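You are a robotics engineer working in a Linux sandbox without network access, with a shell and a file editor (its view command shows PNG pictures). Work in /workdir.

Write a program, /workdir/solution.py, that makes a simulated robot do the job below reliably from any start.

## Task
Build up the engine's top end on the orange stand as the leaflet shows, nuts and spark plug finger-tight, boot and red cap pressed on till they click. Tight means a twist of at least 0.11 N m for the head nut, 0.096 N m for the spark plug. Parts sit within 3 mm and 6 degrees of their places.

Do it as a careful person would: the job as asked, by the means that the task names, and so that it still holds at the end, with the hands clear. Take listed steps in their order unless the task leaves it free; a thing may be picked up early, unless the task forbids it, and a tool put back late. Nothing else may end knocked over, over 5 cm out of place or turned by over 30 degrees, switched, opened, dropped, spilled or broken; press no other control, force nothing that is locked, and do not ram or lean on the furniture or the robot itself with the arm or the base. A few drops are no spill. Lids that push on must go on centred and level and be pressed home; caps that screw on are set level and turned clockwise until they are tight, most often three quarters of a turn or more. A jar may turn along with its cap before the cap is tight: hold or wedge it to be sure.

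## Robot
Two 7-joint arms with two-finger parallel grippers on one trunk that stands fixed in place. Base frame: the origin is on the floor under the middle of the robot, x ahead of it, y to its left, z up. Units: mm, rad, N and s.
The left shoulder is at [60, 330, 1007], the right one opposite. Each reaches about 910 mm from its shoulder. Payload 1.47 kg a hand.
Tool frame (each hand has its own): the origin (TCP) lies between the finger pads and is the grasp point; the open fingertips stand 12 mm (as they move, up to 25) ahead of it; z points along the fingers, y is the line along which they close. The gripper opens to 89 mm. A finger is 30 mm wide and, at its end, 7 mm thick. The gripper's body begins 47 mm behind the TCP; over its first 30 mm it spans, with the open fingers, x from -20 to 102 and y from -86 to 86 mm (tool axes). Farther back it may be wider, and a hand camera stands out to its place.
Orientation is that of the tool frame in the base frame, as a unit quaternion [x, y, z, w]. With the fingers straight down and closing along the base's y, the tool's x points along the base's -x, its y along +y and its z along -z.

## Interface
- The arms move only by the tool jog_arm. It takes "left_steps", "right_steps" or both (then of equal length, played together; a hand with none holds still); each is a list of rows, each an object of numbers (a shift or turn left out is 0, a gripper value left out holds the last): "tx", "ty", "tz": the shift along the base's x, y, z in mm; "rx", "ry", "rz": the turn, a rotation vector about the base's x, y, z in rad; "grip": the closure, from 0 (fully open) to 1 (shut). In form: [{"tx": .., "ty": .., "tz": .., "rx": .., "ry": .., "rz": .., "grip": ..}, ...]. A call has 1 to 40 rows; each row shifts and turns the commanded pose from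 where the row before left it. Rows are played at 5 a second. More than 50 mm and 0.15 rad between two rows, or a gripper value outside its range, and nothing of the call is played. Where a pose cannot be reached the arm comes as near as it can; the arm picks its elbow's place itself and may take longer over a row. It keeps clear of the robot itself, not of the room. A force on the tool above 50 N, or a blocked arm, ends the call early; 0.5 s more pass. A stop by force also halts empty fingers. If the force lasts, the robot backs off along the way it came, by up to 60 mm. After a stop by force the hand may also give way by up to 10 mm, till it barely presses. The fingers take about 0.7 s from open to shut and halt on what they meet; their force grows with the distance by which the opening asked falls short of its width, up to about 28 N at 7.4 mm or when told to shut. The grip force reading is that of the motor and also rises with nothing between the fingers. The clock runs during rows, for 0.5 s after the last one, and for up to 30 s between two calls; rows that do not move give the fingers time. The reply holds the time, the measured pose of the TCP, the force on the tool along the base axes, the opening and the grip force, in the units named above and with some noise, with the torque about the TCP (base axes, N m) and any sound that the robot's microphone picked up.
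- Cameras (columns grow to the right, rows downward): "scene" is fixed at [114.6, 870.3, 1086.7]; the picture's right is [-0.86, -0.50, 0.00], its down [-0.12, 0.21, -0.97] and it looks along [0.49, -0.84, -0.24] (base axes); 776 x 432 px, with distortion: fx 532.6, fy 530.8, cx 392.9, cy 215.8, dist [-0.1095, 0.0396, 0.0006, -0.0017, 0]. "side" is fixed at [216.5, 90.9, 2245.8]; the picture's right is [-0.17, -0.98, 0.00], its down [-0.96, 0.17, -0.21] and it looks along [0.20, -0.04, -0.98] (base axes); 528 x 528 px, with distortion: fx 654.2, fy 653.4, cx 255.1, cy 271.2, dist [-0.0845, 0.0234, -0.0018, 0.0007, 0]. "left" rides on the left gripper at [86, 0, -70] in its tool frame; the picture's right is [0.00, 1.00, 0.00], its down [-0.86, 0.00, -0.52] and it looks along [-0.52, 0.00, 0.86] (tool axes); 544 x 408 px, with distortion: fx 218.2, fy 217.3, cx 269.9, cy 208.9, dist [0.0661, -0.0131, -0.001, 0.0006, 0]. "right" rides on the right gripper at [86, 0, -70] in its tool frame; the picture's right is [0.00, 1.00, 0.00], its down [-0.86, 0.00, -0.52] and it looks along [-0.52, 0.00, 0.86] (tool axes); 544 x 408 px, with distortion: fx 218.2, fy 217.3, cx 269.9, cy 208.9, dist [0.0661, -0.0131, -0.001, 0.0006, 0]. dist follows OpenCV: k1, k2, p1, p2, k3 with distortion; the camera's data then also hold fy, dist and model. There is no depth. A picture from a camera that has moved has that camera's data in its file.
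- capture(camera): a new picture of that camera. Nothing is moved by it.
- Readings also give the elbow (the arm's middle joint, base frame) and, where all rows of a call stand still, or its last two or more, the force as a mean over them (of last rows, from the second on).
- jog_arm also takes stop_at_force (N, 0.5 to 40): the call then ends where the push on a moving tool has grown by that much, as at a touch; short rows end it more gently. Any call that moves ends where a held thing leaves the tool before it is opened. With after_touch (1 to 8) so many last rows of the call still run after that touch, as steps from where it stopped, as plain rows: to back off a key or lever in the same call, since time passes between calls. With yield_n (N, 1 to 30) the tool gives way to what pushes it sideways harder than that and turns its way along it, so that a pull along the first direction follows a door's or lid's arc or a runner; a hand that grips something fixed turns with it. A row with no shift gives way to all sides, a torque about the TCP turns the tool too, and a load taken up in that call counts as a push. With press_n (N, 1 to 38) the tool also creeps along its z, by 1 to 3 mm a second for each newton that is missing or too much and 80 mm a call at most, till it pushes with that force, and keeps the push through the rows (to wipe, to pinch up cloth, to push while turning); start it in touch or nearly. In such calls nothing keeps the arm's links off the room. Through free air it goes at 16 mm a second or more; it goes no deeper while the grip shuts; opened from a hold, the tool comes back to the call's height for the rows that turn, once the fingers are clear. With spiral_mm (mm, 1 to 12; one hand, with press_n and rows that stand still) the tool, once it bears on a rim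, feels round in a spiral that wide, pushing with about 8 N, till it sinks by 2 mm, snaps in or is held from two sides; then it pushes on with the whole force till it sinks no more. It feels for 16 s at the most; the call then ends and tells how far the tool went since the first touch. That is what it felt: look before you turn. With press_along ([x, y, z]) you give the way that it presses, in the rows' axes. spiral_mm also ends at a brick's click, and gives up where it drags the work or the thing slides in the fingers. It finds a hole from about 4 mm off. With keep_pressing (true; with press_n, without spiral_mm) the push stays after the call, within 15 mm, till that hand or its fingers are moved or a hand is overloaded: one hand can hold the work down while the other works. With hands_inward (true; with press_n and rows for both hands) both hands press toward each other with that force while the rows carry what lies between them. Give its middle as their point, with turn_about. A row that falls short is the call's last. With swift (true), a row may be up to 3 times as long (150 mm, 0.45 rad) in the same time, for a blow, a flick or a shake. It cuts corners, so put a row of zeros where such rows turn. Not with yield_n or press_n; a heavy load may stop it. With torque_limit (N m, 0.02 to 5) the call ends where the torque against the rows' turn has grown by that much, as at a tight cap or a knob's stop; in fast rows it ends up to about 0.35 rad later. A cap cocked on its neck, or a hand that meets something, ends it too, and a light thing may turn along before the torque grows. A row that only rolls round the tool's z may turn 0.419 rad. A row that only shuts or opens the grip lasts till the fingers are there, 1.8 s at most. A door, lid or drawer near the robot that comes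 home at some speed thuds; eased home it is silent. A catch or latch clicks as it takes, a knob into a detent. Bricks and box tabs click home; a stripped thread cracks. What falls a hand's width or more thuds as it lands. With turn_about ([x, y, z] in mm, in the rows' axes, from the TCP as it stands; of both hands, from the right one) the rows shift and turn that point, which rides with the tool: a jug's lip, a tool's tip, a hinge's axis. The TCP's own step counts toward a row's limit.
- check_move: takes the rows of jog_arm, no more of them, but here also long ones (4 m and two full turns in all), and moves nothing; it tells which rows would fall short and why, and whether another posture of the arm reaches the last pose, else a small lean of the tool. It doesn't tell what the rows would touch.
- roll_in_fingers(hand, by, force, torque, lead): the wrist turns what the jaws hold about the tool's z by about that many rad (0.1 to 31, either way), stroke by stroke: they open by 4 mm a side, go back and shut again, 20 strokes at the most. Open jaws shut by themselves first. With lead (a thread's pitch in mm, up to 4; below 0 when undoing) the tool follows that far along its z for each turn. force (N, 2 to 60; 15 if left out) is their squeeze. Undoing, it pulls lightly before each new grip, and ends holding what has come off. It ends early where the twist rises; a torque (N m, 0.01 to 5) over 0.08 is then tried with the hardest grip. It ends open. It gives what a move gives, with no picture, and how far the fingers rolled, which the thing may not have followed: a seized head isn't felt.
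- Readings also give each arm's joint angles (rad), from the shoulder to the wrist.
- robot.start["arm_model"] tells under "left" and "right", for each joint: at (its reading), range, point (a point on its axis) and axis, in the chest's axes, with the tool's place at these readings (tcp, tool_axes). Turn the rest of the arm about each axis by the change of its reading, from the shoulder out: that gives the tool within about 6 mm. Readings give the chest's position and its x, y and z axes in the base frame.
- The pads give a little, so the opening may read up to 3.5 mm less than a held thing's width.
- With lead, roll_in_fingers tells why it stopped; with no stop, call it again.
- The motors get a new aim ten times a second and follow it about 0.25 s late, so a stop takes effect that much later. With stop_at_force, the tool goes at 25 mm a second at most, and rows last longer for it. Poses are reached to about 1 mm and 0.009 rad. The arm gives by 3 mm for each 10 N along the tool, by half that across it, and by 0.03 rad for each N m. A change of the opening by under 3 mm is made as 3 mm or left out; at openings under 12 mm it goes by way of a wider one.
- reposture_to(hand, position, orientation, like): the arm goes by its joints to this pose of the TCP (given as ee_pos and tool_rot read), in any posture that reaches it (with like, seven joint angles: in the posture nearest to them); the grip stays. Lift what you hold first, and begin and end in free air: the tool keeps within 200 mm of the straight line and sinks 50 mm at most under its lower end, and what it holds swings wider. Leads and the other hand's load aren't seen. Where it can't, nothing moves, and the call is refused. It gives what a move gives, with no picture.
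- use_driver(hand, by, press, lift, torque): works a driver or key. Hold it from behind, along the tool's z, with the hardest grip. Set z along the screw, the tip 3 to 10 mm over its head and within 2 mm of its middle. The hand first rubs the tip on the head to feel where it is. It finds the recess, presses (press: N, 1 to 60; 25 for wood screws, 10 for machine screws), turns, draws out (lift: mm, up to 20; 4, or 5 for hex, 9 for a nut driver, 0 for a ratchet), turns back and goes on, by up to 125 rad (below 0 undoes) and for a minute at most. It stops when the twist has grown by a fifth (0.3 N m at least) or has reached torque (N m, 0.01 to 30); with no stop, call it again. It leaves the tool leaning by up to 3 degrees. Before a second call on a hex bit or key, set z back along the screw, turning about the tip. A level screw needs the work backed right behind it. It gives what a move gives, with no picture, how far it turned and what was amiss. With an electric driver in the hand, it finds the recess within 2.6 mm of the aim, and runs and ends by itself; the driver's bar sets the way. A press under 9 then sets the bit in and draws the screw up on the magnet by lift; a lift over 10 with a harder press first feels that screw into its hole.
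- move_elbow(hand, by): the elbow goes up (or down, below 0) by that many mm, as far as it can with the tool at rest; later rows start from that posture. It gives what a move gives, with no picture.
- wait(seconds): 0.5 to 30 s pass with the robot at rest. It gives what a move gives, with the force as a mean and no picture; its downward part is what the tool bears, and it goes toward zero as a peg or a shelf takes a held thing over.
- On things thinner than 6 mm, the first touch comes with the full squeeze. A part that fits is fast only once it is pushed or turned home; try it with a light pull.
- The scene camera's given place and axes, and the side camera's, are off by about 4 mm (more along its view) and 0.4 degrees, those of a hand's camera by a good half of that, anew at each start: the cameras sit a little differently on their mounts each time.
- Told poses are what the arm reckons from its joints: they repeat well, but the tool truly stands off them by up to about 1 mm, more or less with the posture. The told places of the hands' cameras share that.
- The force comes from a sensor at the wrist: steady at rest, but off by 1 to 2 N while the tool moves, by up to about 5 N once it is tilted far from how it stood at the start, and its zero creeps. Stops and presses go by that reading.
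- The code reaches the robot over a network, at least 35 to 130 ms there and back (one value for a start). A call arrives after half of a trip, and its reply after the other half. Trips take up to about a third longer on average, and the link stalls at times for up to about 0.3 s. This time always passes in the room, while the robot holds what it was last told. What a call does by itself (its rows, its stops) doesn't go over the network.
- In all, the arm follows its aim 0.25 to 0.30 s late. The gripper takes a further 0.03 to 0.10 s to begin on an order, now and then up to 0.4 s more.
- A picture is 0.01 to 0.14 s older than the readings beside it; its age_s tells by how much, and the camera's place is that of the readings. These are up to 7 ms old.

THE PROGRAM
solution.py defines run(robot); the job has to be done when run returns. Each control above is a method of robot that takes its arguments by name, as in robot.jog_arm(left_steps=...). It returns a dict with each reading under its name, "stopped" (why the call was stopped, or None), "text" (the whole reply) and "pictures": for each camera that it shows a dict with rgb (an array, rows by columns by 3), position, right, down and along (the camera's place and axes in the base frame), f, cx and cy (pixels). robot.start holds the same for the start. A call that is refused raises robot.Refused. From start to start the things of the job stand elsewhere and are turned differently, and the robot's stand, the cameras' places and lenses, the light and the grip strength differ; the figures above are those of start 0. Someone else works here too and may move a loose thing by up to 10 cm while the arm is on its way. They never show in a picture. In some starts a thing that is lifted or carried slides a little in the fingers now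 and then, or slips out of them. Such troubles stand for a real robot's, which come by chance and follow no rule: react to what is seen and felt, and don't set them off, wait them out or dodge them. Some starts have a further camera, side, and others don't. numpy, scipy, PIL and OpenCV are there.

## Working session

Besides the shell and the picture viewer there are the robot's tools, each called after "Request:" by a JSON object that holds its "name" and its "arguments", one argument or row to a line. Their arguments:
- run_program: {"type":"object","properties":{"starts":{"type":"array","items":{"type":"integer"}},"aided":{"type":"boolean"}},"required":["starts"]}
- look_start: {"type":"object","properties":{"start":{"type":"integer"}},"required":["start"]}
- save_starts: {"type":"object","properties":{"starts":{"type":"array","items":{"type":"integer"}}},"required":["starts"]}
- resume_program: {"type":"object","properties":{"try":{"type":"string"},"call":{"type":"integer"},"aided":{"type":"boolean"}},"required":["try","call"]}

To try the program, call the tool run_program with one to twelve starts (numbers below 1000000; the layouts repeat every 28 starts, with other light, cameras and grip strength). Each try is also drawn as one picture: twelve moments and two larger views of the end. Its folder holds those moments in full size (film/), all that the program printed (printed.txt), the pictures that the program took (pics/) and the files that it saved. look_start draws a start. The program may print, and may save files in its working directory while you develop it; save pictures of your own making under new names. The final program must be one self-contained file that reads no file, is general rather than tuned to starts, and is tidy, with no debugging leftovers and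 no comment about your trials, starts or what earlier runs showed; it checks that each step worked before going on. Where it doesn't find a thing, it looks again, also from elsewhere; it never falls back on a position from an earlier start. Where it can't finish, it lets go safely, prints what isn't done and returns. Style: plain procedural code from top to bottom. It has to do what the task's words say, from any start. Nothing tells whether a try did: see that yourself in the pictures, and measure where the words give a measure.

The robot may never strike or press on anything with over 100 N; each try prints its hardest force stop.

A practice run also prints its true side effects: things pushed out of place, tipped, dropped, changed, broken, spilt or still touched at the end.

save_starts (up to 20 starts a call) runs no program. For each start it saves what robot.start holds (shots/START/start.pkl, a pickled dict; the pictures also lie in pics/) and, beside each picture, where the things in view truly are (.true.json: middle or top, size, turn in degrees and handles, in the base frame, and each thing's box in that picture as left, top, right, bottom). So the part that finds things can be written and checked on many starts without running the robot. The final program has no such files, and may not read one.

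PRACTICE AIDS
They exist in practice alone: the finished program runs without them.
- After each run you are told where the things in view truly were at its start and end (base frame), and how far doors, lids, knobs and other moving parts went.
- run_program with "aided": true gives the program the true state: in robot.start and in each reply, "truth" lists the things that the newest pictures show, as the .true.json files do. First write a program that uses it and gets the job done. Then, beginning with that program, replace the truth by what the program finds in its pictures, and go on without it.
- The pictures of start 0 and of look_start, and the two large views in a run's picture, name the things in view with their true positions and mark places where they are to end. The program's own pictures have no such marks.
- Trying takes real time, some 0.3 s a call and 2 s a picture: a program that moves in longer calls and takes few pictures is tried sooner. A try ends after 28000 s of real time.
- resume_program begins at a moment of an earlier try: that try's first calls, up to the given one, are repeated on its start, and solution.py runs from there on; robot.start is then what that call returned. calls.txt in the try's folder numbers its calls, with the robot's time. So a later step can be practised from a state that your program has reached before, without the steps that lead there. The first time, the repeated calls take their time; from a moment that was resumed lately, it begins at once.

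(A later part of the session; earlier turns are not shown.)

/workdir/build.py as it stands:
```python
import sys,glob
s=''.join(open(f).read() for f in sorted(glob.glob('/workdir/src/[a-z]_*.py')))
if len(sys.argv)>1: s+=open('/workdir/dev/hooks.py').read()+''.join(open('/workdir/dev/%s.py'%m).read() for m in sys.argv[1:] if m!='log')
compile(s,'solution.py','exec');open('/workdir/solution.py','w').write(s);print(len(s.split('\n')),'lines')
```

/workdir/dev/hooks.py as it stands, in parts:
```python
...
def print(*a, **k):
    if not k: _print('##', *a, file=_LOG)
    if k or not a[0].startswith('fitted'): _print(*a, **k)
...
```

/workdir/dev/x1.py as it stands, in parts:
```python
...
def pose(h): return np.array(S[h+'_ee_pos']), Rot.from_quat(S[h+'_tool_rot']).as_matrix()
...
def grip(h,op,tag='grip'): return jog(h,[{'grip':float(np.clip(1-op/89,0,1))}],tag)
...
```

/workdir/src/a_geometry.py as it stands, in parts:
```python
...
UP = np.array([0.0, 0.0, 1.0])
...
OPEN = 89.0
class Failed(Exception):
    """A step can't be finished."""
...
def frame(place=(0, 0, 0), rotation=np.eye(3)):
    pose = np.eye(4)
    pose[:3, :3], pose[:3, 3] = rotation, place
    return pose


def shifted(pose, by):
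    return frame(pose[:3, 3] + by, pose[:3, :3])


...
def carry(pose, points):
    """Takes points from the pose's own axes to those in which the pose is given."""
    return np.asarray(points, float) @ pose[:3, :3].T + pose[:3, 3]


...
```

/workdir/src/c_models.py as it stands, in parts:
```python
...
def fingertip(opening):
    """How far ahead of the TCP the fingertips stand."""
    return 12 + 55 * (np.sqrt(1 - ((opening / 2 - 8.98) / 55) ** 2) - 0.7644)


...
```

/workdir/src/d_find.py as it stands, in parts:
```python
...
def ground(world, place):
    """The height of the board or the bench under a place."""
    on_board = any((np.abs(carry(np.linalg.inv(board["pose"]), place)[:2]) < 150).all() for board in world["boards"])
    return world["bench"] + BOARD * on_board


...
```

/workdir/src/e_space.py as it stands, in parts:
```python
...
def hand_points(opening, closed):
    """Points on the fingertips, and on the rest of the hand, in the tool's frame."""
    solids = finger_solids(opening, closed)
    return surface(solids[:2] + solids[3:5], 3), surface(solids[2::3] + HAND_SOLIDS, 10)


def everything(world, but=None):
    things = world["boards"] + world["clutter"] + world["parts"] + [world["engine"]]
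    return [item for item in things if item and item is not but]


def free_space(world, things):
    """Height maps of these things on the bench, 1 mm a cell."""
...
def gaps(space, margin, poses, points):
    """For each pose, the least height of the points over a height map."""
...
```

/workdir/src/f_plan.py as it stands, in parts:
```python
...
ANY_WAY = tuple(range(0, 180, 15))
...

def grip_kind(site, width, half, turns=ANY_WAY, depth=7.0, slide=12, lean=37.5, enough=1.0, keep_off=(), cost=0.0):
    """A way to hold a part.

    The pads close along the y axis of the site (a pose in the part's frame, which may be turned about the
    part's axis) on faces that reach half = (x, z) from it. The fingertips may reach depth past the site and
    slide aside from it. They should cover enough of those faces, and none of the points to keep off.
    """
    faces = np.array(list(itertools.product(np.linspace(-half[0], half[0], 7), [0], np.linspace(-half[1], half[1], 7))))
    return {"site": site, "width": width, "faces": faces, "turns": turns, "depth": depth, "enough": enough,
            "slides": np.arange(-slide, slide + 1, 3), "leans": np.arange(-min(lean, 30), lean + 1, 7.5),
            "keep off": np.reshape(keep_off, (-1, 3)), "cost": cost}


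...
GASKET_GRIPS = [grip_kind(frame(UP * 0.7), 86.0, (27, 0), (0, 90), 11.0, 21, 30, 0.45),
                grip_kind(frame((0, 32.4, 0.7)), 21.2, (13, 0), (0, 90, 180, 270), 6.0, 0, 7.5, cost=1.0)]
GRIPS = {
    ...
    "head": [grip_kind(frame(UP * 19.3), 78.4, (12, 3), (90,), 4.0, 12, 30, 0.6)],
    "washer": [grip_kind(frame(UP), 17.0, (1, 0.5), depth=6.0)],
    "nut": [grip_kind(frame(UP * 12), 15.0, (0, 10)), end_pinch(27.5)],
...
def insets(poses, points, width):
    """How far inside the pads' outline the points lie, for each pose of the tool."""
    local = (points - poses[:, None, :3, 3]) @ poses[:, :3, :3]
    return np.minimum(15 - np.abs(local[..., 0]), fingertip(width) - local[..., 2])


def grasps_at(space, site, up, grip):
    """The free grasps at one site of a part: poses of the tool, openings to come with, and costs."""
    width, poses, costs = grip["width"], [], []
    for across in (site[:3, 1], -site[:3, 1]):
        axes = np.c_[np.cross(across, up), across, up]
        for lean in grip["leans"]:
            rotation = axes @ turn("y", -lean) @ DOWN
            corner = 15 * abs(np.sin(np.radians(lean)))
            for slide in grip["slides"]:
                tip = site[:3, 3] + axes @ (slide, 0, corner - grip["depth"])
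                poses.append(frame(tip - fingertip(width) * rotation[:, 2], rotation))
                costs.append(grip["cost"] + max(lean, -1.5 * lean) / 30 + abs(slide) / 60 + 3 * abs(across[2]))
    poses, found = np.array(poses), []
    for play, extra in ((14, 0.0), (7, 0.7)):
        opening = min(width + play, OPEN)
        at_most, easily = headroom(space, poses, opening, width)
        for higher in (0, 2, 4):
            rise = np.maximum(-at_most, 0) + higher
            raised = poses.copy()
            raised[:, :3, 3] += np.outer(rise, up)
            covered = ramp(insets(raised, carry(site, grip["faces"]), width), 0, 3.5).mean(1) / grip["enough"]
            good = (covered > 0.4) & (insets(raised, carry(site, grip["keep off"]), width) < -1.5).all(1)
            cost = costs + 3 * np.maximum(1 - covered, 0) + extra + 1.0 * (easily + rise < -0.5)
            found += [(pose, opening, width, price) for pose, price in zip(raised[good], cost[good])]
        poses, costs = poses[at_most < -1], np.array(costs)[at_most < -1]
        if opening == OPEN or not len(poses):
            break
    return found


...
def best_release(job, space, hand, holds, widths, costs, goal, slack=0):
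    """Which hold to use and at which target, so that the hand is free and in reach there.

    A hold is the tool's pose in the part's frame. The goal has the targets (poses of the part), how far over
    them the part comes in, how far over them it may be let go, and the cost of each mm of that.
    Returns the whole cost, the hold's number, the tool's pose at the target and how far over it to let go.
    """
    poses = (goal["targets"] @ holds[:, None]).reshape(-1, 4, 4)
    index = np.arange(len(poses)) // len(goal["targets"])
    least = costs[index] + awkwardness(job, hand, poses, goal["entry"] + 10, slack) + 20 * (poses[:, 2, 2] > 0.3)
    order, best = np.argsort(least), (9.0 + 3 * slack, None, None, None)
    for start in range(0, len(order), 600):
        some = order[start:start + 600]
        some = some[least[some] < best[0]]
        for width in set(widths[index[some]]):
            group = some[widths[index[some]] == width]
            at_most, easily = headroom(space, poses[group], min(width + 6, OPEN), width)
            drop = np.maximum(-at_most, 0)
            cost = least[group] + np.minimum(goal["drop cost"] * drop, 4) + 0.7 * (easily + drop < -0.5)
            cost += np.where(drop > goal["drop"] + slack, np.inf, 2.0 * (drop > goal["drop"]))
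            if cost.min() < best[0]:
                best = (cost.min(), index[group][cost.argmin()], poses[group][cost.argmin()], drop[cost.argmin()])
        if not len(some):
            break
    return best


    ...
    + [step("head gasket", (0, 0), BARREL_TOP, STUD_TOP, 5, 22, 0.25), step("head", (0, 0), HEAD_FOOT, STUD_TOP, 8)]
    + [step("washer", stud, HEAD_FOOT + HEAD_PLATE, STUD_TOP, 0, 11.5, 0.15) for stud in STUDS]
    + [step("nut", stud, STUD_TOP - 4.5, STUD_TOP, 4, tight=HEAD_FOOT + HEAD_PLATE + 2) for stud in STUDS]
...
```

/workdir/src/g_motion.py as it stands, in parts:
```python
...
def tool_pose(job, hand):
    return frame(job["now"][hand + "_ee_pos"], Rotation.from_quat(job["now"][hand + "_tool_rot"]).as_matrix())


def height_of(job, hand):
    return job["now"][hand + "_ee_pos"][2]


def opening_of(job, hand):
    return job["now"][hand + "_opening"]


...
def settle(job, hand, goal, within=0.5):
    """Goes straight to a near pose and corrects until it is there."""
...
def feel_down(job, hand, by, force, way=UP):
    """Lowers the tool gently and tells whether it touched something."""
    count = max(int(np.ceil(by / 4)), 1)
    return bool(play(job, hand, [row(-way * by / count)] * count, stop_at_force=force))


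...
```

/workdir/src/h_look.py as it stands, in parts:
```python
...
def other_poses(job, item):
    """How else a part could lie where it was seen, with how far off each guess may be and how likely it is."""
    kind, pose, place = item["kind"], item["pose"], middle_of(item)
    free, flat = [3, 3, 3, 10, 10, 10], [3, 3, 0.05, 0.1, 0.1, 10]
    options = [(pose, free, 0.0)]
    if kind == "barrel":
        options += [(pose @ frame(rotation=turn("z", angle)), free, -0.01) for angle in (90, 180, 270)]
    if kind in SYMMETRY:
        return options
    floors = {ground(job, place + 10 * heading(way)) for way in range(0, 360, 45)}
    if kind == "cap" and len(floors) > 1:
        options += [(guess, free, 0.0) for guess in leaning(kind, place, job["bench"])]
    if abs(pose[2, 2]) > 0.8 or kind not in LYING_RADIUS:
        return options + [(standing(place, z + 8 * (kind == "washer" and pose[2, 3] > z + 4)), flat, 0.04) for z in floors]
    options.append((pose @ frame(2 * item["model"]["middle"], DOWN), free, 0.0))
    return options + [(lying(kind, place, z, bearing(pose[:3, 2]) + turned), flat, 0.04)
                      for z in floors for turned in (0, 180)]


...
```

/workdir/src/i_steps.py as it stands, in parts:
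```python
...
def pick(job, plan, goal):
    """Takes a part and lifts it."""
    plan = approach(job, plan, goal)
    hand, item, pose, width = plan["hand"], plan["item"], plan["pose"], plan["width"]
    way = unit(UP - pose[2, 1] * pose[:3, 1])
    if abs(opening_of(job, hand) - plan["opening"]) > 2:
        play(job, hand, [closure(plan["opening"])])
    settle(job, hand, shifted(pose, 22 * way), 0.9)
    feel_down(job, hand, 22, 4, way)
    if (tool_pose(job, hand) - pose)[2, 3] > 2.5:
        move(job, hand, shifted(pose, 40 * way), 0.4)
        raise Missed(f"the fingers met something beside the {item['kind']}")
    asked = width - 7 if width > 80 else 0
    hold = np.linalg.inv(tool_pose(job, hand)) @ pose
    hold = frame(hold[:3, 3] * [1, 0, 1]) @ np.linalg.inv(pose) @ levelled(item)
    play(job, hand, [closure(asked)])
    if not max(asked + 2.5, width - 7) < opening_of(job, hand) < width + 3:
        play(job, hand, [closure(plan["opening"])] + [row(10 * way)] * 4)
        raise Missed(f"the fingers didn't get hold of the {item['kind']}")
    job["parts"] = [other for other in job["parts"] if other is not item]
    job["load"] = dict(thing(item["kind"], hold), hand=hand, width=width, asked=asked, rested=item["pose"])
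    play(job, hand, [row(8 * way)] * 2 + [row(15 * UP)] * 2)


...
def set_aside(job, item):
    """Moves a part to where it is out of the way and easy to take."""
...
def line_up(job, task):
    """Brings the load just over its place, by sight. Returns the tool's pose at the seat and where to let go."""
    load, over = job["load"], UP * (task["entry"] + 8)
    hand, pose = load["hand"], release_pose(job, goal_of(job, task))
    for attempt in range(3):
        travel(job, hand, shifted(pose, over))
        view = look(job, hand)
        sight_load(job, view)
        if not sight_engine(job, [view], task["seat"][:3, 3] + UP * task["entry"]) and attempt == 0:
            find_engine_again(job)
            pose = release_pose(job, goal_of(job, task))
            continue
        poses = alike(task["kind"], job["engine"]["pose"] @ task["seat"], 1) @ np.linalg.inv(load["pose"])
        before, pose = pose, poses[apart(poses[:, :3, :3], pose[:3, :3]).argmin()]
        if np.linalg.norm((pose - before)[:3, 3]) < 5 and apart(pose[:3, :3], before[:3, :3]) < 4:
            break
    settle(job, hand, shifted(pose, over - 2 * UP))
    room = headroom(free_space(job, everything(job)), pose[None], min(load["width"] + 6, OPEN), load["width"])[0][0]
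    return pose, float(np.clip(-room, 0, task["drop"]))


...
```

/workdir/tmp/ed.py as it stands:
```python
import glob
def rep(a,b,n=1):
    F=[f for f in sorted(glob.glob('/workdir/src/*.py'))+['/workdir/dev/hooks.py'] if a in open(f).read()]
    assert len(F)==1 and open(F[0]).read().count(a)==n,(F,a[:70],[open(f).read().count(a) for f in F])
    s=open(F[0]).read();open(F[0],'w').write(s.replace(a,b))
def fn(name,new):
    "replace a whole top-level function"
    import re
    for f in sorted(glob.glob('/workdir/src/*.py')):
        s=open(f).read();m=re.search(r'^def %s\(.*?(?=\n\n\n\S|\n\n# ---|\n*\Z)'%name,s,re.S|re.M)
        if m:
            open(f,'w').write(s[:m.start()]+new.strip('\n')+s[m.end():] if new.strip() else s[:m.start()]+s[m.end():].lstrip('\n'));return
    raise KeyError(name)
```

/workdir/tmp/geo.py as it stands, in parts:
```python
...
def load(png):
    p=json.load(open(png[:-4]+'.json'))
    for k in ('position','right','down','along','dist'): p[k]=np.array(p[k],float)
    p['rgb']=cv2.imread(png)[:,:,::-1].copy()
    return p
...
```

```bash
cd /workdir/tmp; cat > e3.py <<'EOF'
from ed import *
fn('grip_kind','''
def grip_kind(site, width, half, turns=ANY_WAY, depth=7.0, slide=12, lean=37.5, enough=1.0, least=0.4,
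              keep_off=(), cost=0.0):
    """A way to hold a part.

    The pads close along the y axis of the site (a pose in the part's frame, which may be turned about the
    part's axis) on faces that reach half = (x, z) from it. The fingertips may reach depth past the site and
    slide aside from it. They should cover enough of those faces, no less than the least share of that, and
    none of the points to keep off. With no least share, they go down till they touch what the part lies on.
    """
    faces = np.array(list(itertools.product(np.linspace(-half[0], half[0], 7), [0], np.linspace(-half[1], half[1], 7))))
    return {"site": site, "width": width, "faces": faces, "turns": turns, "depth": depth, "enough": enough,
            "least": least, "slides": np.arange(-slide, slide + 1, 3), "leans": np.arange(-min(lean, 30), lean + 1, 7.5),
            "keep off": np.reshape(keep_off, (-1, 3)), "cost": cost}
''')
rep('''6.0, 0, 7.5, cost=1.0)]''','''6.0, 0, 7.5, cost=1.0),
                grip_kind(frame(UP * 0.7), 86.0, (10, 0), (0, 90), 0.7, 0, 0, least=0, cost=3.0),
                grip_kind(frame((0, 32.4, 0.7)), 21.2, (10, 0), (0, 90, 180, 270), 0.7, 0, 0, least=0, cost=3.0)]''')
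rep('''[grip_kind(frame(UP), 17.0, (1, 0.5), depth=6.0)],''','''[grip_kind(frame(UP), 17.0, (1, 0.5), depth=3.5, slide=9, lean=15, least=0.7),
               grip_kind(frame(UP), 17.0, (1, 0.5), depth=1.0, slide=9, lean=0, least=0)],''')
rep('''        for higher in (0, 2, 4):
            rise = np.maximum(-at_most, 0) + higher
''','''        for higher in (0, 2, 4) if grip["least"] else (0,):
            rise = np.maximum(-at_most, 0) + higher if grip["least"] else np.zeros(len(poses))
''')
rep('''            good = (covered > 0.4) & (insets(raised, carry(site, grip["keep off"]), width) < -1.5).all(1)
''','''            good = covered > grip["least"] if grip["least"] else np.abs(at_most + 1.2) < 0.8
            good &= (insets(raised, carry(site, grip["keep off"]), width) < -1.5).all(1)
''')
rep('''    settle(job, hand, shifted(pose, 22 * way), 0.9)
    feel_down(job, hand, 22, 4, way)
    if (tool_pose(job, hand) - pose)[2, 3] > 2.5:
''','''    settle(job, hand, shifted(pose, 22 * way), 0.5 if width > 80 else 0.9)
    flush = pose[2, 3] - fingertip(width) < ground(job, pose[:3, 3]) + 0.9 and pose[2, 2] < -0.995
    feel_down(job, hand, 22 + 5 * flush, 4, way)
    if height_of(job, hand) - pose[2, 3] > 2.5 + fingertip(opening_of(job, hand)) - fingertip(width) + 2 * flush:
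''')
rep('''hold = frame(hold[:3, 3] * [1, 0, 1])''','''hold = frame(hold[:3, 3] * [1, 0, not flush])''')
rep('STUD_TOP, 0, 11.5, 0.15)','STUD_TOP, 0, 13.4, 0.1)')
fn('headroom','''
def headroom(space, poses, opening, closed, slack=0):
    """How far the hand could sink from each pose: at most, and with room to spare round the fingers."""
    tips, rest = hand_points(opening, closed)
    body = gaps(space, "easy" if slack else "wide", poses, rest) - 3
    return [np.minimum(gaps(space, margin, poses, tips) - 1.2, body) for margin in ("tight", "easy")]
''')
rep('headroom(space, poses[group], min(width + 6, OPEN), width)','headroom(space, poses[group], min(width + 6, OPEN), width, slack)')
rep('''    room = headroom(free_space(job, everything(job)), pose[None], min(load["width"] + 6, OPEN), load["width"])[0][0]
    return pose, float(np.clip(-room, 0, task["drop"]))''','''    space = free_space(job, everything(job))
    room = headroom(space, pose[None], min(load["width"] + 6, OPEN), load["width"], slack=2)[0][0]
    return pose, float(np.clip(-room, 0, task["drop"]))''')
rep('''+ 20 * (poses[:, 2, 2] > 0.3)
''','''
    least[(poses[:, 2, 2] > 0.3) | (poses[:, 2, 0] < -0.7)] = np.inf  # the fingers up, or the camera underneath
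''')
rep('''goal["entry"] + 10, slack) \n''','''goal["entry"] + 10, slack)\n''')
rep('''flat, 0.04) for z in floors]
    options.append''','''flat, 0.1) for z in floors]
    options.append''')
EOF
python e3.py; cat > ../dev/t_flush.py <<'EOF'
def bring_in_reach(job):
    for kind in ('washer', 'base gasket', 'washer'):
        item = next(i for i in job['parts'] if i['kind'] == kind)
        for k in range(3):
            try:
                if not set_aside(job, item): print('no plan', kind); break
                item = job['parts'][-1]; print('moved', kind)
            except Missed as e: print(kind, e)
    raise Failed('test')
def finish(job): pass
EOF
cd ..; python build.py t_flush
```

```text
1914 lines
```

Request:
{"name": "run_program", "arguments": {
  "starts": [4,9],
  "aided": true
}}

```text
start 4: the program ran to its end; ended at 197 s after 147 calls; force stops 0; side effects: none; picture: runs/018_start4/film.png
truly, at the start (base frame, mm): crankcase middle [563.0, 126.0, 823.0], turned -180.0 degrees; base gasket middle [615.0, 467.0, 758.0], turned -90.0 degrees; cylinder barrel middle [646.0, 285.0, 779.0], turned -154.0 degrees; hollow dowel middle [553.0, 467.0, 757.0], turned -98.0 degrees; hollow dowel middle [492.0, 549.0, 748.0], turned 116.0 degrees; hollow dowel middle [521.0, 296.0, 757.0], turned -128.0 degrees; hollow dowel middle [460.0, 298.0, 757.0], turned -177.0 degrees; head gasket middle [655.0, -192.0, 753.0], turned -115.0 degrees; cylinder head middle [593.0, -73.0, 762.0], turned -90.0 degrees; copper washer middle [486.0, -42.0, 758.0], turned -90.0 degrees; copper washer middle [486.0, -102.0, 758.0], turned -90.0 degrees; copper washer middle [486.0, -162.0, 758.0], turned -90.0 degrees; copper washer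 middle [485.0, -222.0, 758.0], turned -90.0 degrees; head nut middle [416.0, 44.0, 746.0], turned -54.0 degrees; head nut middle [470.0, -269.0, 755.0], turned 33.0 degrees; head nut middle [423.0, -119.0, 755.0], turned -86.0 degrees
truly, at the end (base frame, mm): crankcase middle [563.0, 126.0, 823.0], turned -180.0 degrees; base gasket middle [436.0, 496.0, 750.0], turned -30.0 degrees; cylinder barrel middle [646.0, 285.0, 779.0], turned -154.0 degrees; hollow dowel middle [553.0, 467.0, 757.0], turned -98.0 degrees; hollow dowel middle [492.0, 549.0, 748.0], turned 116.0 degrees; hollow dowel middle [521.0, 296.0, 757.0], turned -128.0 degrees; hollow dowel middle [460.0, 298.0, 757.0], turned -177.0 degrees; head gasket middle [655.0, -192.0, 753.0], turned -115.0 degrees; cylinder head middle [593.0, -73.0, 762.0], turned -90.0 degrees; copper washer middle [395.0, -267.0, 750.0], turned -124.0 degrees; copper washer middle [393.0, -194.0, 750.0], turned 149.0 degrees; copper washer middle [486.0, -162.0, 758.0], turned -90.0 degrees; copper washer middle [485.0, -222.0, 758.0], turned -90.0 degrees; head nut middle [416.0, 44.0, 746.0], turned -54.0 degrees; head nut middle [470.0, -269.0, 755.0], turned 33.0 degrees; head nut middle [423.0, -119.0, 755.0], turned -86.0 degrees
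moved washer
moved washer
moved washer
moved base gasket
base gasket the base gasket can't be taken as it lies
no plan base gasket
moved washer
moved washer
washer the fingers didn't get hold of the washer
stopped: test
not done: cap, dowel, dowel, base gasket, barrel, dowel, dowel, head gasket, head, washer, washer, washer, washer, nut, nut, nut, nut, plug, boot

start 9: the program ran to its end; ended at 142 s after 106 calls; force stops 0; side effects: none; picture: runs/018_start9/film.png
truly, at the start (base frame, mm): crankcase middle [651.0, 125.0, 823.0], turned 87.0 degrees; base gasket middle [586.0, 420.0, 755.0], turned 175.0 degrees; cylinder barrel middle [641.0, 283.0, 779.0], turned -24.0 degrees; hollow dowel middle [526.0, 335.0, 757.0], turned -83.0 degrees; hollow dowel middle [450.0, 330.0, 757.0], turned 179.0 degrees; hollow dowel middle [580.0, 518.0, 757.0], turned -43.0 degrees; hollow dowel middle [553.0, 267.0, 757.0], turned 141.0 degrees; head gasket middle [646.0, -247.0, 754.0], turned 113.0 degrees; cylinder head middle [592.0, -77.0, 762.0], turned -92.0 degrees; copper washer middle [486.0, -44.0, 758.0], turned -92.0 degrees; copper washer middle [484.0, -104.0, 758.0], turned -92.0 degrees; copper washer middle [482.0, -164.0, 758.0], turned -92.0 degrees; copper washer middle [480.0, -224.0, 758.0], turned -92.0 degrees; head nut middle [425.0, 140.0, 746.0], turned 162.0 degrees; head nut middle [570.0, -177.0, 755.0], turned -100.0 degrees; head nut middle [415.0, -61.0, 755.0], turned -35.0 degrees
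truly, at the end (base frame, mm): crankcase middle [651.0, 125.0, 823.0], turned 87.0 degrees; base gasket middle [586.0, 420.0, 755.0], turned 175.0 degrees; cylinder barrel middle [641.0, 283.0, 779.0], turned -24.0 degrees; hollow dowel middle [526.0, 335.0, 757.0], turned -83.0 degrees; hollow dowel middle [450.0, 330.0, 757.0], turned 179.0 degrees; hollow dowel middle [580.0, 518.0, 757.0], turned -43.0 degrees; hollow dowel middle [553.0, 267.0, 757.0], turned 141.0 degrees; head gasket middle [646.0, -247.0, 754.0], turned 113.0 degrees; cylinder head middle [592.0, -77.0, 762.0], turned -92.0 degrees; copper washer middle [441.0, 504.0, 750.0], turned -33.0 degrees; copper washer middle [484.0, -104.0, 758.0], turned -92.0 degrees; copper washer middle [482.0, -164.0, 758.0], turned -92.0 degrees; copper washer middle [392.0, -266.0, 750.0], turned -118.0 degrees; head nut middle [425.0, 140.0, 746.0], turned 162.0 degrees; head nut middle [570.0, -177.0, 755.0], turned -100.0 degrees; head nut middle [415.0, -61.0, 755.0], turned -35.0 degrees
moved washer
washer the fingers didn't get hold of the washer
washer the fingers met something beside the washer
no plan base gasket
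washer the fingers met something beside the washer
moved washer
washer the fingers didn't get hold of the washer
stopped: test
not done: cap, dowel, dowel, base gasket, barrel, dowel, dowel, head gasket, head, washer, washer, washer, washer, nut, nut, nut, nut, plug, boot
```

```bash
cd /workdir; wc -l src/*; cat src/a_geometry.py src/b_vision.py
```

```text
  111 src/a_geometry.py
  217 src/b_vision.py
  150 src/c_models.py
  235 src/d_find.py
  122 src/e_space.py
  282 src/f_plan.py
  148 src/g_motion.py
  220 src/h_look.py
  353 src/i_steps.py
 1838 total
"""Builds the engine's top end on its stand, in the leaflet's order.

Every thing is a small model of convex solids with a pose (a 4 x 4 matrix). The
hand cameras find the poses by laying the models' edges onto the pictures. A
height map of all that was found tells which grasps and ways are free.
Units: mm, N and s; angles in degrees unless they come from or go to the robot.
"""
import functools
import itertools

import cv2
import numpy as np
from scipy.ndimage import maximum_filter1d
from scipy.spatial import ConvexHull
from scipy.spatial.transform import Rotation, Slerp

HANDS = ("left", "right")
UP = np.array([0.0, 0.0, 1.0])
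LEVEL = np.array([1.0, 1.0, 0.0])
DOWN = np.diag([1.0, -1.0, -1.0])  # the tool with its fingers down and its camera toward +x
OPEN = 89.0


class Failed(Exception):
    """A step can't be finished."""


class Missed(Exception):
    """One try at a step went wrong; it can be tried again."""


# ---------------------------------------------------------------- geometry

def unit(vector):
    return vector / (np.linalg.norm(vector, axis=-1, keepdims=True) + 1e-12)


def turn(axis, degrees):
    return Rotation.from_euler(axis, degrees, degrees=True).as_matrix()


def frame(place=(0, 0, 0), rotation=np.eye(3)):
    pose = np.eye(4)
    pose[:3, :3], pose[:3, 3] = rotation, place
    return pose


def shifted(pose, by):
    return frame(pose[:3, 3] + by, pose[:3, :3])


def apart(rotations, other):
    """The angles between rotations."""
    return np.degrees(np.arccos(np.clip(((rotations * other).sum((-1, -2)) - 1) / 2, -1, 1)))


def carry(pose, points):
    """Takes points from the pose's own axes to those in which the pose is given."""
    return np.asarray(points, float) @ pose[:3, :3].T + pose[:3, 3]


def bearing(vector):
    return np.degrees(np.arctan2(vector[..., 1], vector[..., 0]))


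def wrapped(degrees):
    return (degrees + 180) % 360 - 180


def heading(degrees):
    return np.array([np.cos(np.radians(degrees)), np.sin(np.radians(degrees)), 0.0])


def circle(radius, z, x=0.0, y=0.0, sides=24):
    angle = np.arange(sides) * 2 * np.pi / sides
    return np.c_[x + radius * np.cos(angle), y + radius * np.sin(angle), np.full(sides, z)]


def oblong(x0, x1, y0, y1, z, corner=0.0):
    """A level rectangle with rounded corners, anticlockwise."""
    centres = [(x1 - corner, y1 - corner), (x0 + corner, y1 - corner),
               (x0 + corner, y0 + corner), (x1 - corner, y0 + corner)]
    steps = (0, 30, 60, 90) if corner else (0,)
    return np.array([np.r_[centre, z] + corner * heading(90 * i + step)
                     for i, centre in enumerate(centres) for step in steps])


def solid(*outlines):
    """The convex body round the given outlines: its corners and its bounding planes."""
    corners = np.vstack(outlines)
    return {"corners": corners, "planes": np.unique(ConvexHull(corners).equations.round(3), axis=0)}


def post(radius, z0, z1, x=0.0, y=0.0, sides=24):
    return solid(circle(radius, z0, x, y, sides), circle(radius, z1, x, y, sides))


def block(x0, x1, y0, y1, z0, z1, corner=0.0):
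    return solid(oblong(x0, x1, y0, y1, z0, corner), oblong(x0, x1, y0, y1, z1, corner))


def rim(points, shade, depth=0.0, hole=False):
    """A level edge to look for. The shade lies inside it, or round it if it is a hole's."""
    points = points[::-1] if hole else points
    return {"from": points, "to": np.roll(points, -1, axis=0), "shade": shade, "depth": depth}


def outline(body, shade):
    """The silhouette of a solid, as an edge to look for."""
    return {"body": body, "shade": shade}

# ---------------------------------------------------------------- pictures

WOOD, BENCH = np.array([0.16, 0.25]), np.array([-0.23, -0.14])  # log(R/G), log(G/B) against grey


def ramp(values, low, high):
    return np.clip((values - low) / (high - low), 0, 1)


def log_colours(rgb):
    """Log brightness, log(R/G) and log(G/B) of each pixel."""
    logs = np.log(cv2.GaussianBlur(rgb.astype(np.float32), (0, 0), 0.6) + 8)
    return np.dstack([logs.mean(2), logs[..., 0] - logs[..., 1], logs[..., 1] - logs[..., 2]])


def colour_cast(rgb):
    """A camera's brightness and cast, from the bench top in one of its pictures."""
    colours = log_colours(rgb)[:240].reshape(-1, 3)
    bench = colours[colours[:, 1] + colours[:, 2] < np.percentile(colours[:, 1] + colours[:, 2], 5) + 0.12]
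    return np.median(bench, axis=0) - np.r_[-0.18, BENCH]


def shades(rgb, cast):
    """Maps from 0 to 1 of how much each pixel looks like each kind of surface."""
    light, red, yellow = np.moveaxis(log_colours(rgb) - cast, 2, 0)
    off_wood = np.hypot(red - WOOD[0], yellow - WOOD[1])
    off_bench = np.hypot(red - BENCH[0], yellow - BENCH[1])
    maps = {
        "warm": ramp(red, 0.2, 0.5),
        "red": np.minimum(ramp(red - yellow, 0.3, 0.6), ramp(-yellow, -0.3, -0.15)),
        "copper": np.minimum(ramp(red, 0.22, 0.42), ramp(yellow, 0.15, 0.3)),
        "green": np.minimum(ramp(-red, 0, 0.5), ramp(yellow, -0.05, 0.25)),
        "brass": np.minimum(ramp(yellow, 0.3, 0.62), ramp(yellow - red, 0.15, 0.4)),
        "grey": 1 - ramp(np.abs(red + yellow), 0.05, 0.35),
        "black": 1 - ramp(np.exp(light), 0.25, 0.7),
        "hole": 1 - ramp(np.exp(light), 0.2, 0.42),
        "lit": ramp(np.exp(light), 0.2, 0.42),
        "light": ramp(np.exp(light), 0.2, 1.2),
        "wood": 1 - ramp(off_wood, 0.08, 0.2),
        "bench": 1 - ramp(off_bench, 0.08, 0.2),
        "any": cv2.GaussianBlur(rgb.astype(np.float32), (0, 0), 0.6) / np.exp(cast[0]) * 1.5,
    }
    maps["bright grey"] = np.minimum(maps["grey"], 1 - maps["black"])
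    maps["white"] = np.minimum(maps["grey"], ramp(light, -0.3, 0.1))
    return {name: values.astype(np.float32) for name, values in maps.items()}


def told_eye(picture):
    axes = np.array([picture["right"], picture["down"], picture["along"]], float).T
    return frame(picture["position"], Rotation.from_matrix(axes).as_matrix())


def make_view(picture, eye, cast, own=()):
    """A picture with its camera's pose and the robot's own parts that stand in it."""
    return {"eye": eye, "focal": np.array([picture["f"], picture["fy"]]),
            "centre": np.array([picture["cx"], picture["cy"]]), "dist": picture["dist"],
            "size": picture["rgb"].shape[1::-1], "shades": shades(picture["rgb"], cast), "own": list(own)}


def pixels(view, points):
    local = (points - view["eye"][:3, 3]) @ view["eye"][:3, :3]
    x, y = np.moveaxis(local[..., :2] / np.maximum(local[..., 2:], 1), -1, 0)
    k1, k2, p1, p2, k3 = view["dist"]
    r2 = np.minimum(x * x + y * y, 3)
    gain = 1 + r2 * (k1 + r2 * (k2 + r2 * k3))
    bent = np.stack([x * gain + 2 * p1 * x * y + p2 * (r2 + 2 * x * x),
                     y * gain + 2 * p2 * x * y + p1 * (r2 + 2 * y * y)], axis=-1)
    return bent * view["focal"] + view["centre"]


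def in_picture(view, spots, margin=3):
    width, height = view["size"]
    return ((spots > margin) & (spots < [width - margin, height - 30 - margin])).all(-1)


def sample(image, spots):
    spots = np.clip(spots, -9, 4000).astype(np.float32)
    return cv2.remap(image, spots[..., 0], spots[..., 1], cv2.INTER_LINEAR, borderMode=cv2.BORDER_REPLICATE)


def hidden(view, points, things):
    """Which points lie behind a solid of these things, as the camera sees them."""
    eye = view["eye"][:3, 3]
    rays = points - eye
    rays = rays - 3 * unit(rays)
    behind = np.zeros(len(points), bool)
    for thing in things:
        pose = thing["pose"]
        start, ways = (eye - pose[:3, 3]) @ pose[:3, :3], rays @ pose[:3, :3]
        for body in thing["model"]["solids"]:
            gaps = body["planes"][:, :3] @ start + body["planes"][:, 3]
            rates = ways @ body["planes"][:, :3].T + 1e-9
            reach = -gaps / rates
            enters = np.where(rates < 0, reach, 0).max(1)
            behind |= np.maximum(enters, 0) < np.where(rates > 0, reach, 1).min(1, initial=1)
    return behind


def edge_points(view, model, pose, others):
    """Points on the model's edges that the view shows, with their direction and shade."""
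    eye = carry(np.linalg.inv(pose), view["eye"][:3, 3])
    points, ways, names = [], [], []
    for edge in model["edges"]:
        if "body" in edge:
            corners = edge["body"]["corners"]
            spots = pixels(view, carry(pose, corners)).astype(np.float32)
            start = corners[cv2.convexHull(spots, clockwise=True, returnPoints=False).ravel()]
            end = np.roll(start, -1, axis=0)
        else:
            start, end = edge["from"], edge["to"]
            wall_shows = (np.cross(end - start, UP) * (eye - start)).sum(1) > 0
            drop = np.outer(wall_shows, UP) * edge["depth"]
            start, end = start - drop, end - drop
        lengths = np.linalg.norm(pixels(view, carry(pose, end)) - pixels(view, carry(pose, start)), axis=1)
        lengths = np.minimum(lengths, 600) + 1e-6
        count = int(np.clip(lengths.sum() / 2.5, 8, 70))
        along = (np.arange(count) + 0.5) / count * lengths.sum()
        index = np.searchsorted(np.cumsum(lengths), along)
        share = 1 - (np.cumsum(lengths)[index] - along) / lengths[index]
        points.append(start[index] + share[:, None] * (end - start)[index])
        ways.append(unit(end - start)[index])
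        names += [edge["shade"]] * count
    points, ways, names = np.vstack(points), np.vstack(ways), np.array(names)
    placed = carry(pose, points)
    shown = in_picture(view, pixels(view, placed))
    blockers = [{"model": model, "pose": pose}] + view["own"] + list(others)
    shown[shown] = ~hidden(view, placed[shown], blockers)
    return points[shown], ways[shown], names[shown], len(points)


def edge_offsets(view, spots, normals, names, span):
    """How far outward from each spot the picture's edge lies (px), and how clear it is."""
    steps = np.arange(-span - 1.5, span + 1.6, 0.5)
    lines = spots[:, None] + steps[:, None] * normals[:, None]
    falls = np.zeros((len(spots), len(steps) - 4))
    colours = sample(view["shades"]["any"], lines)
    contrast = np.abs(colours[:, :-4] - colours[:, 4:]).max(2)
    for name in set(names):
        chosen = names == name
        falls[chosen] = contrast[chosen] * (1.0 if name == "any" else 0.5 if name in ("warm", "brass") else 0.0)
        if name != "any":
            values = sample(view["shades"][name], lines[chosen])
            falls[chosen] += values[:, :-4] - values[:, 4:]
    steps, rows = steps[2:-2], np.arange(len(spots))
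    best = 1 + (falls * np.exp(-0.5 * (steps / span) ** 2))[:, 1:-1].argmax(1)
    before, at, after = (falls[rows, best + i] for i in (-1, 0, 1))
    between = np.clip((before - after) / np.minimum(2 * (before - 2 * at + after), -1e-6), -1, 1)
    return steps[best] + 0.5 * between, ramp(at, 0.03, 0.25)


def likeness(model, pose, views, others, shifts=np.zeros((1, 3))):
    """How well the model's marked surfaces have their shades, from 0 to 1, for each shift of its pose."""
    values = [np.full((len(shifts), 3), 0.7 if model["marks"] else 1.0)]
    for mark, view in itertools.product(model["marks"], views):
        points, normals = carry(pose, mark["points"]), mark["normals"] @ pose[:3, :3].T
        shown = (normals * unit(view["eye"][:3, 3] - points)).sum(1) > 0.25
        shown &= in_picture(view, pixels(view, points)) & (normals[:, 2] > 0.7 if mark["upper"] else True)
        points = points[shown]
        points = points[~hidden(view, points, [{"model": model, "pose": pose}] + view["own"] + list(others))]
        if len(points):
            values.append(sample(view["shades"][mark["shade"]], pixels(view, points + shifts[:, None])))
    return np.hstack(values).mean(1)


def fit(model, guess, views, spread, others=(), spans=(6, 4, 3, 2, 2)):
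    """Moves a model from the guessed pose onto its edges in the views.

    spread says how far off the guess may be: mm along and degrees about the base's axes.
    Returns the pose, the share of its edges that was found, and the share that was in sight.
    """
    firmness = 1 / np.r_[spread[:3], np.radians(spread[3:]), 0.4] ** 2
    middle = carry(guess, model["middle"])
    change, pose, score, in_sight = np.zeros(7), guess, 0.0, 0.0
    for round_, span in enumerate(spans):
        if round_ % 2 == 0:
            edges = [edge_points(view, model, pose, others) for view in views]
            in_sight = max(len(points) / total for points, _, _, total in edges)
        matrix, pull, found = np.diag(firmness), -firmness * change, []
        for view, (points, ways, names, _) in zip(views, edges):
            if len(points) < 6:
                continue
            placed = carry(pose, points)
            spots = pixels(view, placed)
            slopes = np.stack([pixels(view, placed + axis) - spots for axis in np.eye(3)], axis=-1)
            tangents = unit(np.einsum("nij,nj->ni", slopes, ways @ pose[:3, :3].T))
            normals = np.c_[-tangents[:, 1], tangents[:, 0]]
            offsets, clear = edge_offsets(view, spots, normals, names, span)
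            offsets -= change[6]
            shift = np.einsum("ni,nij->nj", normals, slopes)
            rows = np.c_[shift, np.cross(placed - middle - change[:3], shift), np.ones(len(spots))]
            weights = clear / (1 + (offsets / (0.35 * span)) ** 2) ** 2 * 4 / span
            matrix += rows.T @ (rows * weights[:, None])
            pull += rows.T @ (offsets * weights)
            found.append(clear * np.exp(-0.5 * (offsets / 0.8) ** 2))
        if not found:
            return guess, 0.0, 0.0
        change += np.linalg.solve(matrix, pull)
        rotation = Rotation.from_rotvec(change[3:6]).as_matrix() @ guess[:3, :3]
        pose = frame(middle + change[:3] - rotation @ model["middle"], rotation)
        score = float(np.concatenate(found).mean())
    return pose, score * (0.3 + 0.7 * likeness(model, pose, views, others)[0]), in_sight


def true_mount(pictures, told, opening):
    """Where a hand camera truly sits in its tool's frame, from the open fingers in its pictures."""
    lines = np.array([[(14.9, -53.0, -8), (14.9, -53.0, -24)], [(14.9, -52.1, 9), (14.9, -52.1, -2)],
                      [(14.9, -48, 10.7), (14.9, -50.5, 10.7)], [(-10, -44.4, 10.6), (10, -44.4, 10.6)],
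                      [(-14.4, -44.4, -21), (-14.4, -44.4, 7)]]) + [0, 44.4 - opening / 2, 0]
    lines = np.vstack([lines, lines[:, ::-1] * [1, -1, 1]])
    fingers = {"solids": [], "marks": [], "middle": told[:3, 3],
               "edges": [{"from": line[:1], "to": line[1:], "shade": "finger", "depth": 0} for line in lines]}
    blurred = np.mean([picture["rgb"] for picture in pictures], axis=0)
    view = make_view(dict(pictures[0], rgb=blurred), told, np.array([5.0, 0, 0]))
    view["shades"]["finger"] = -view["shades"]["any"].mean(2)
    pose, score, _ = fit(fingers, np.eye(4), [view], [3, 3, 3, 0.06, 0.06, 0.1], spans=(14, 10, 6, 3, 2, 2))
    return np.linalg.inv(pose) @ told if score > 0.5 else told
```

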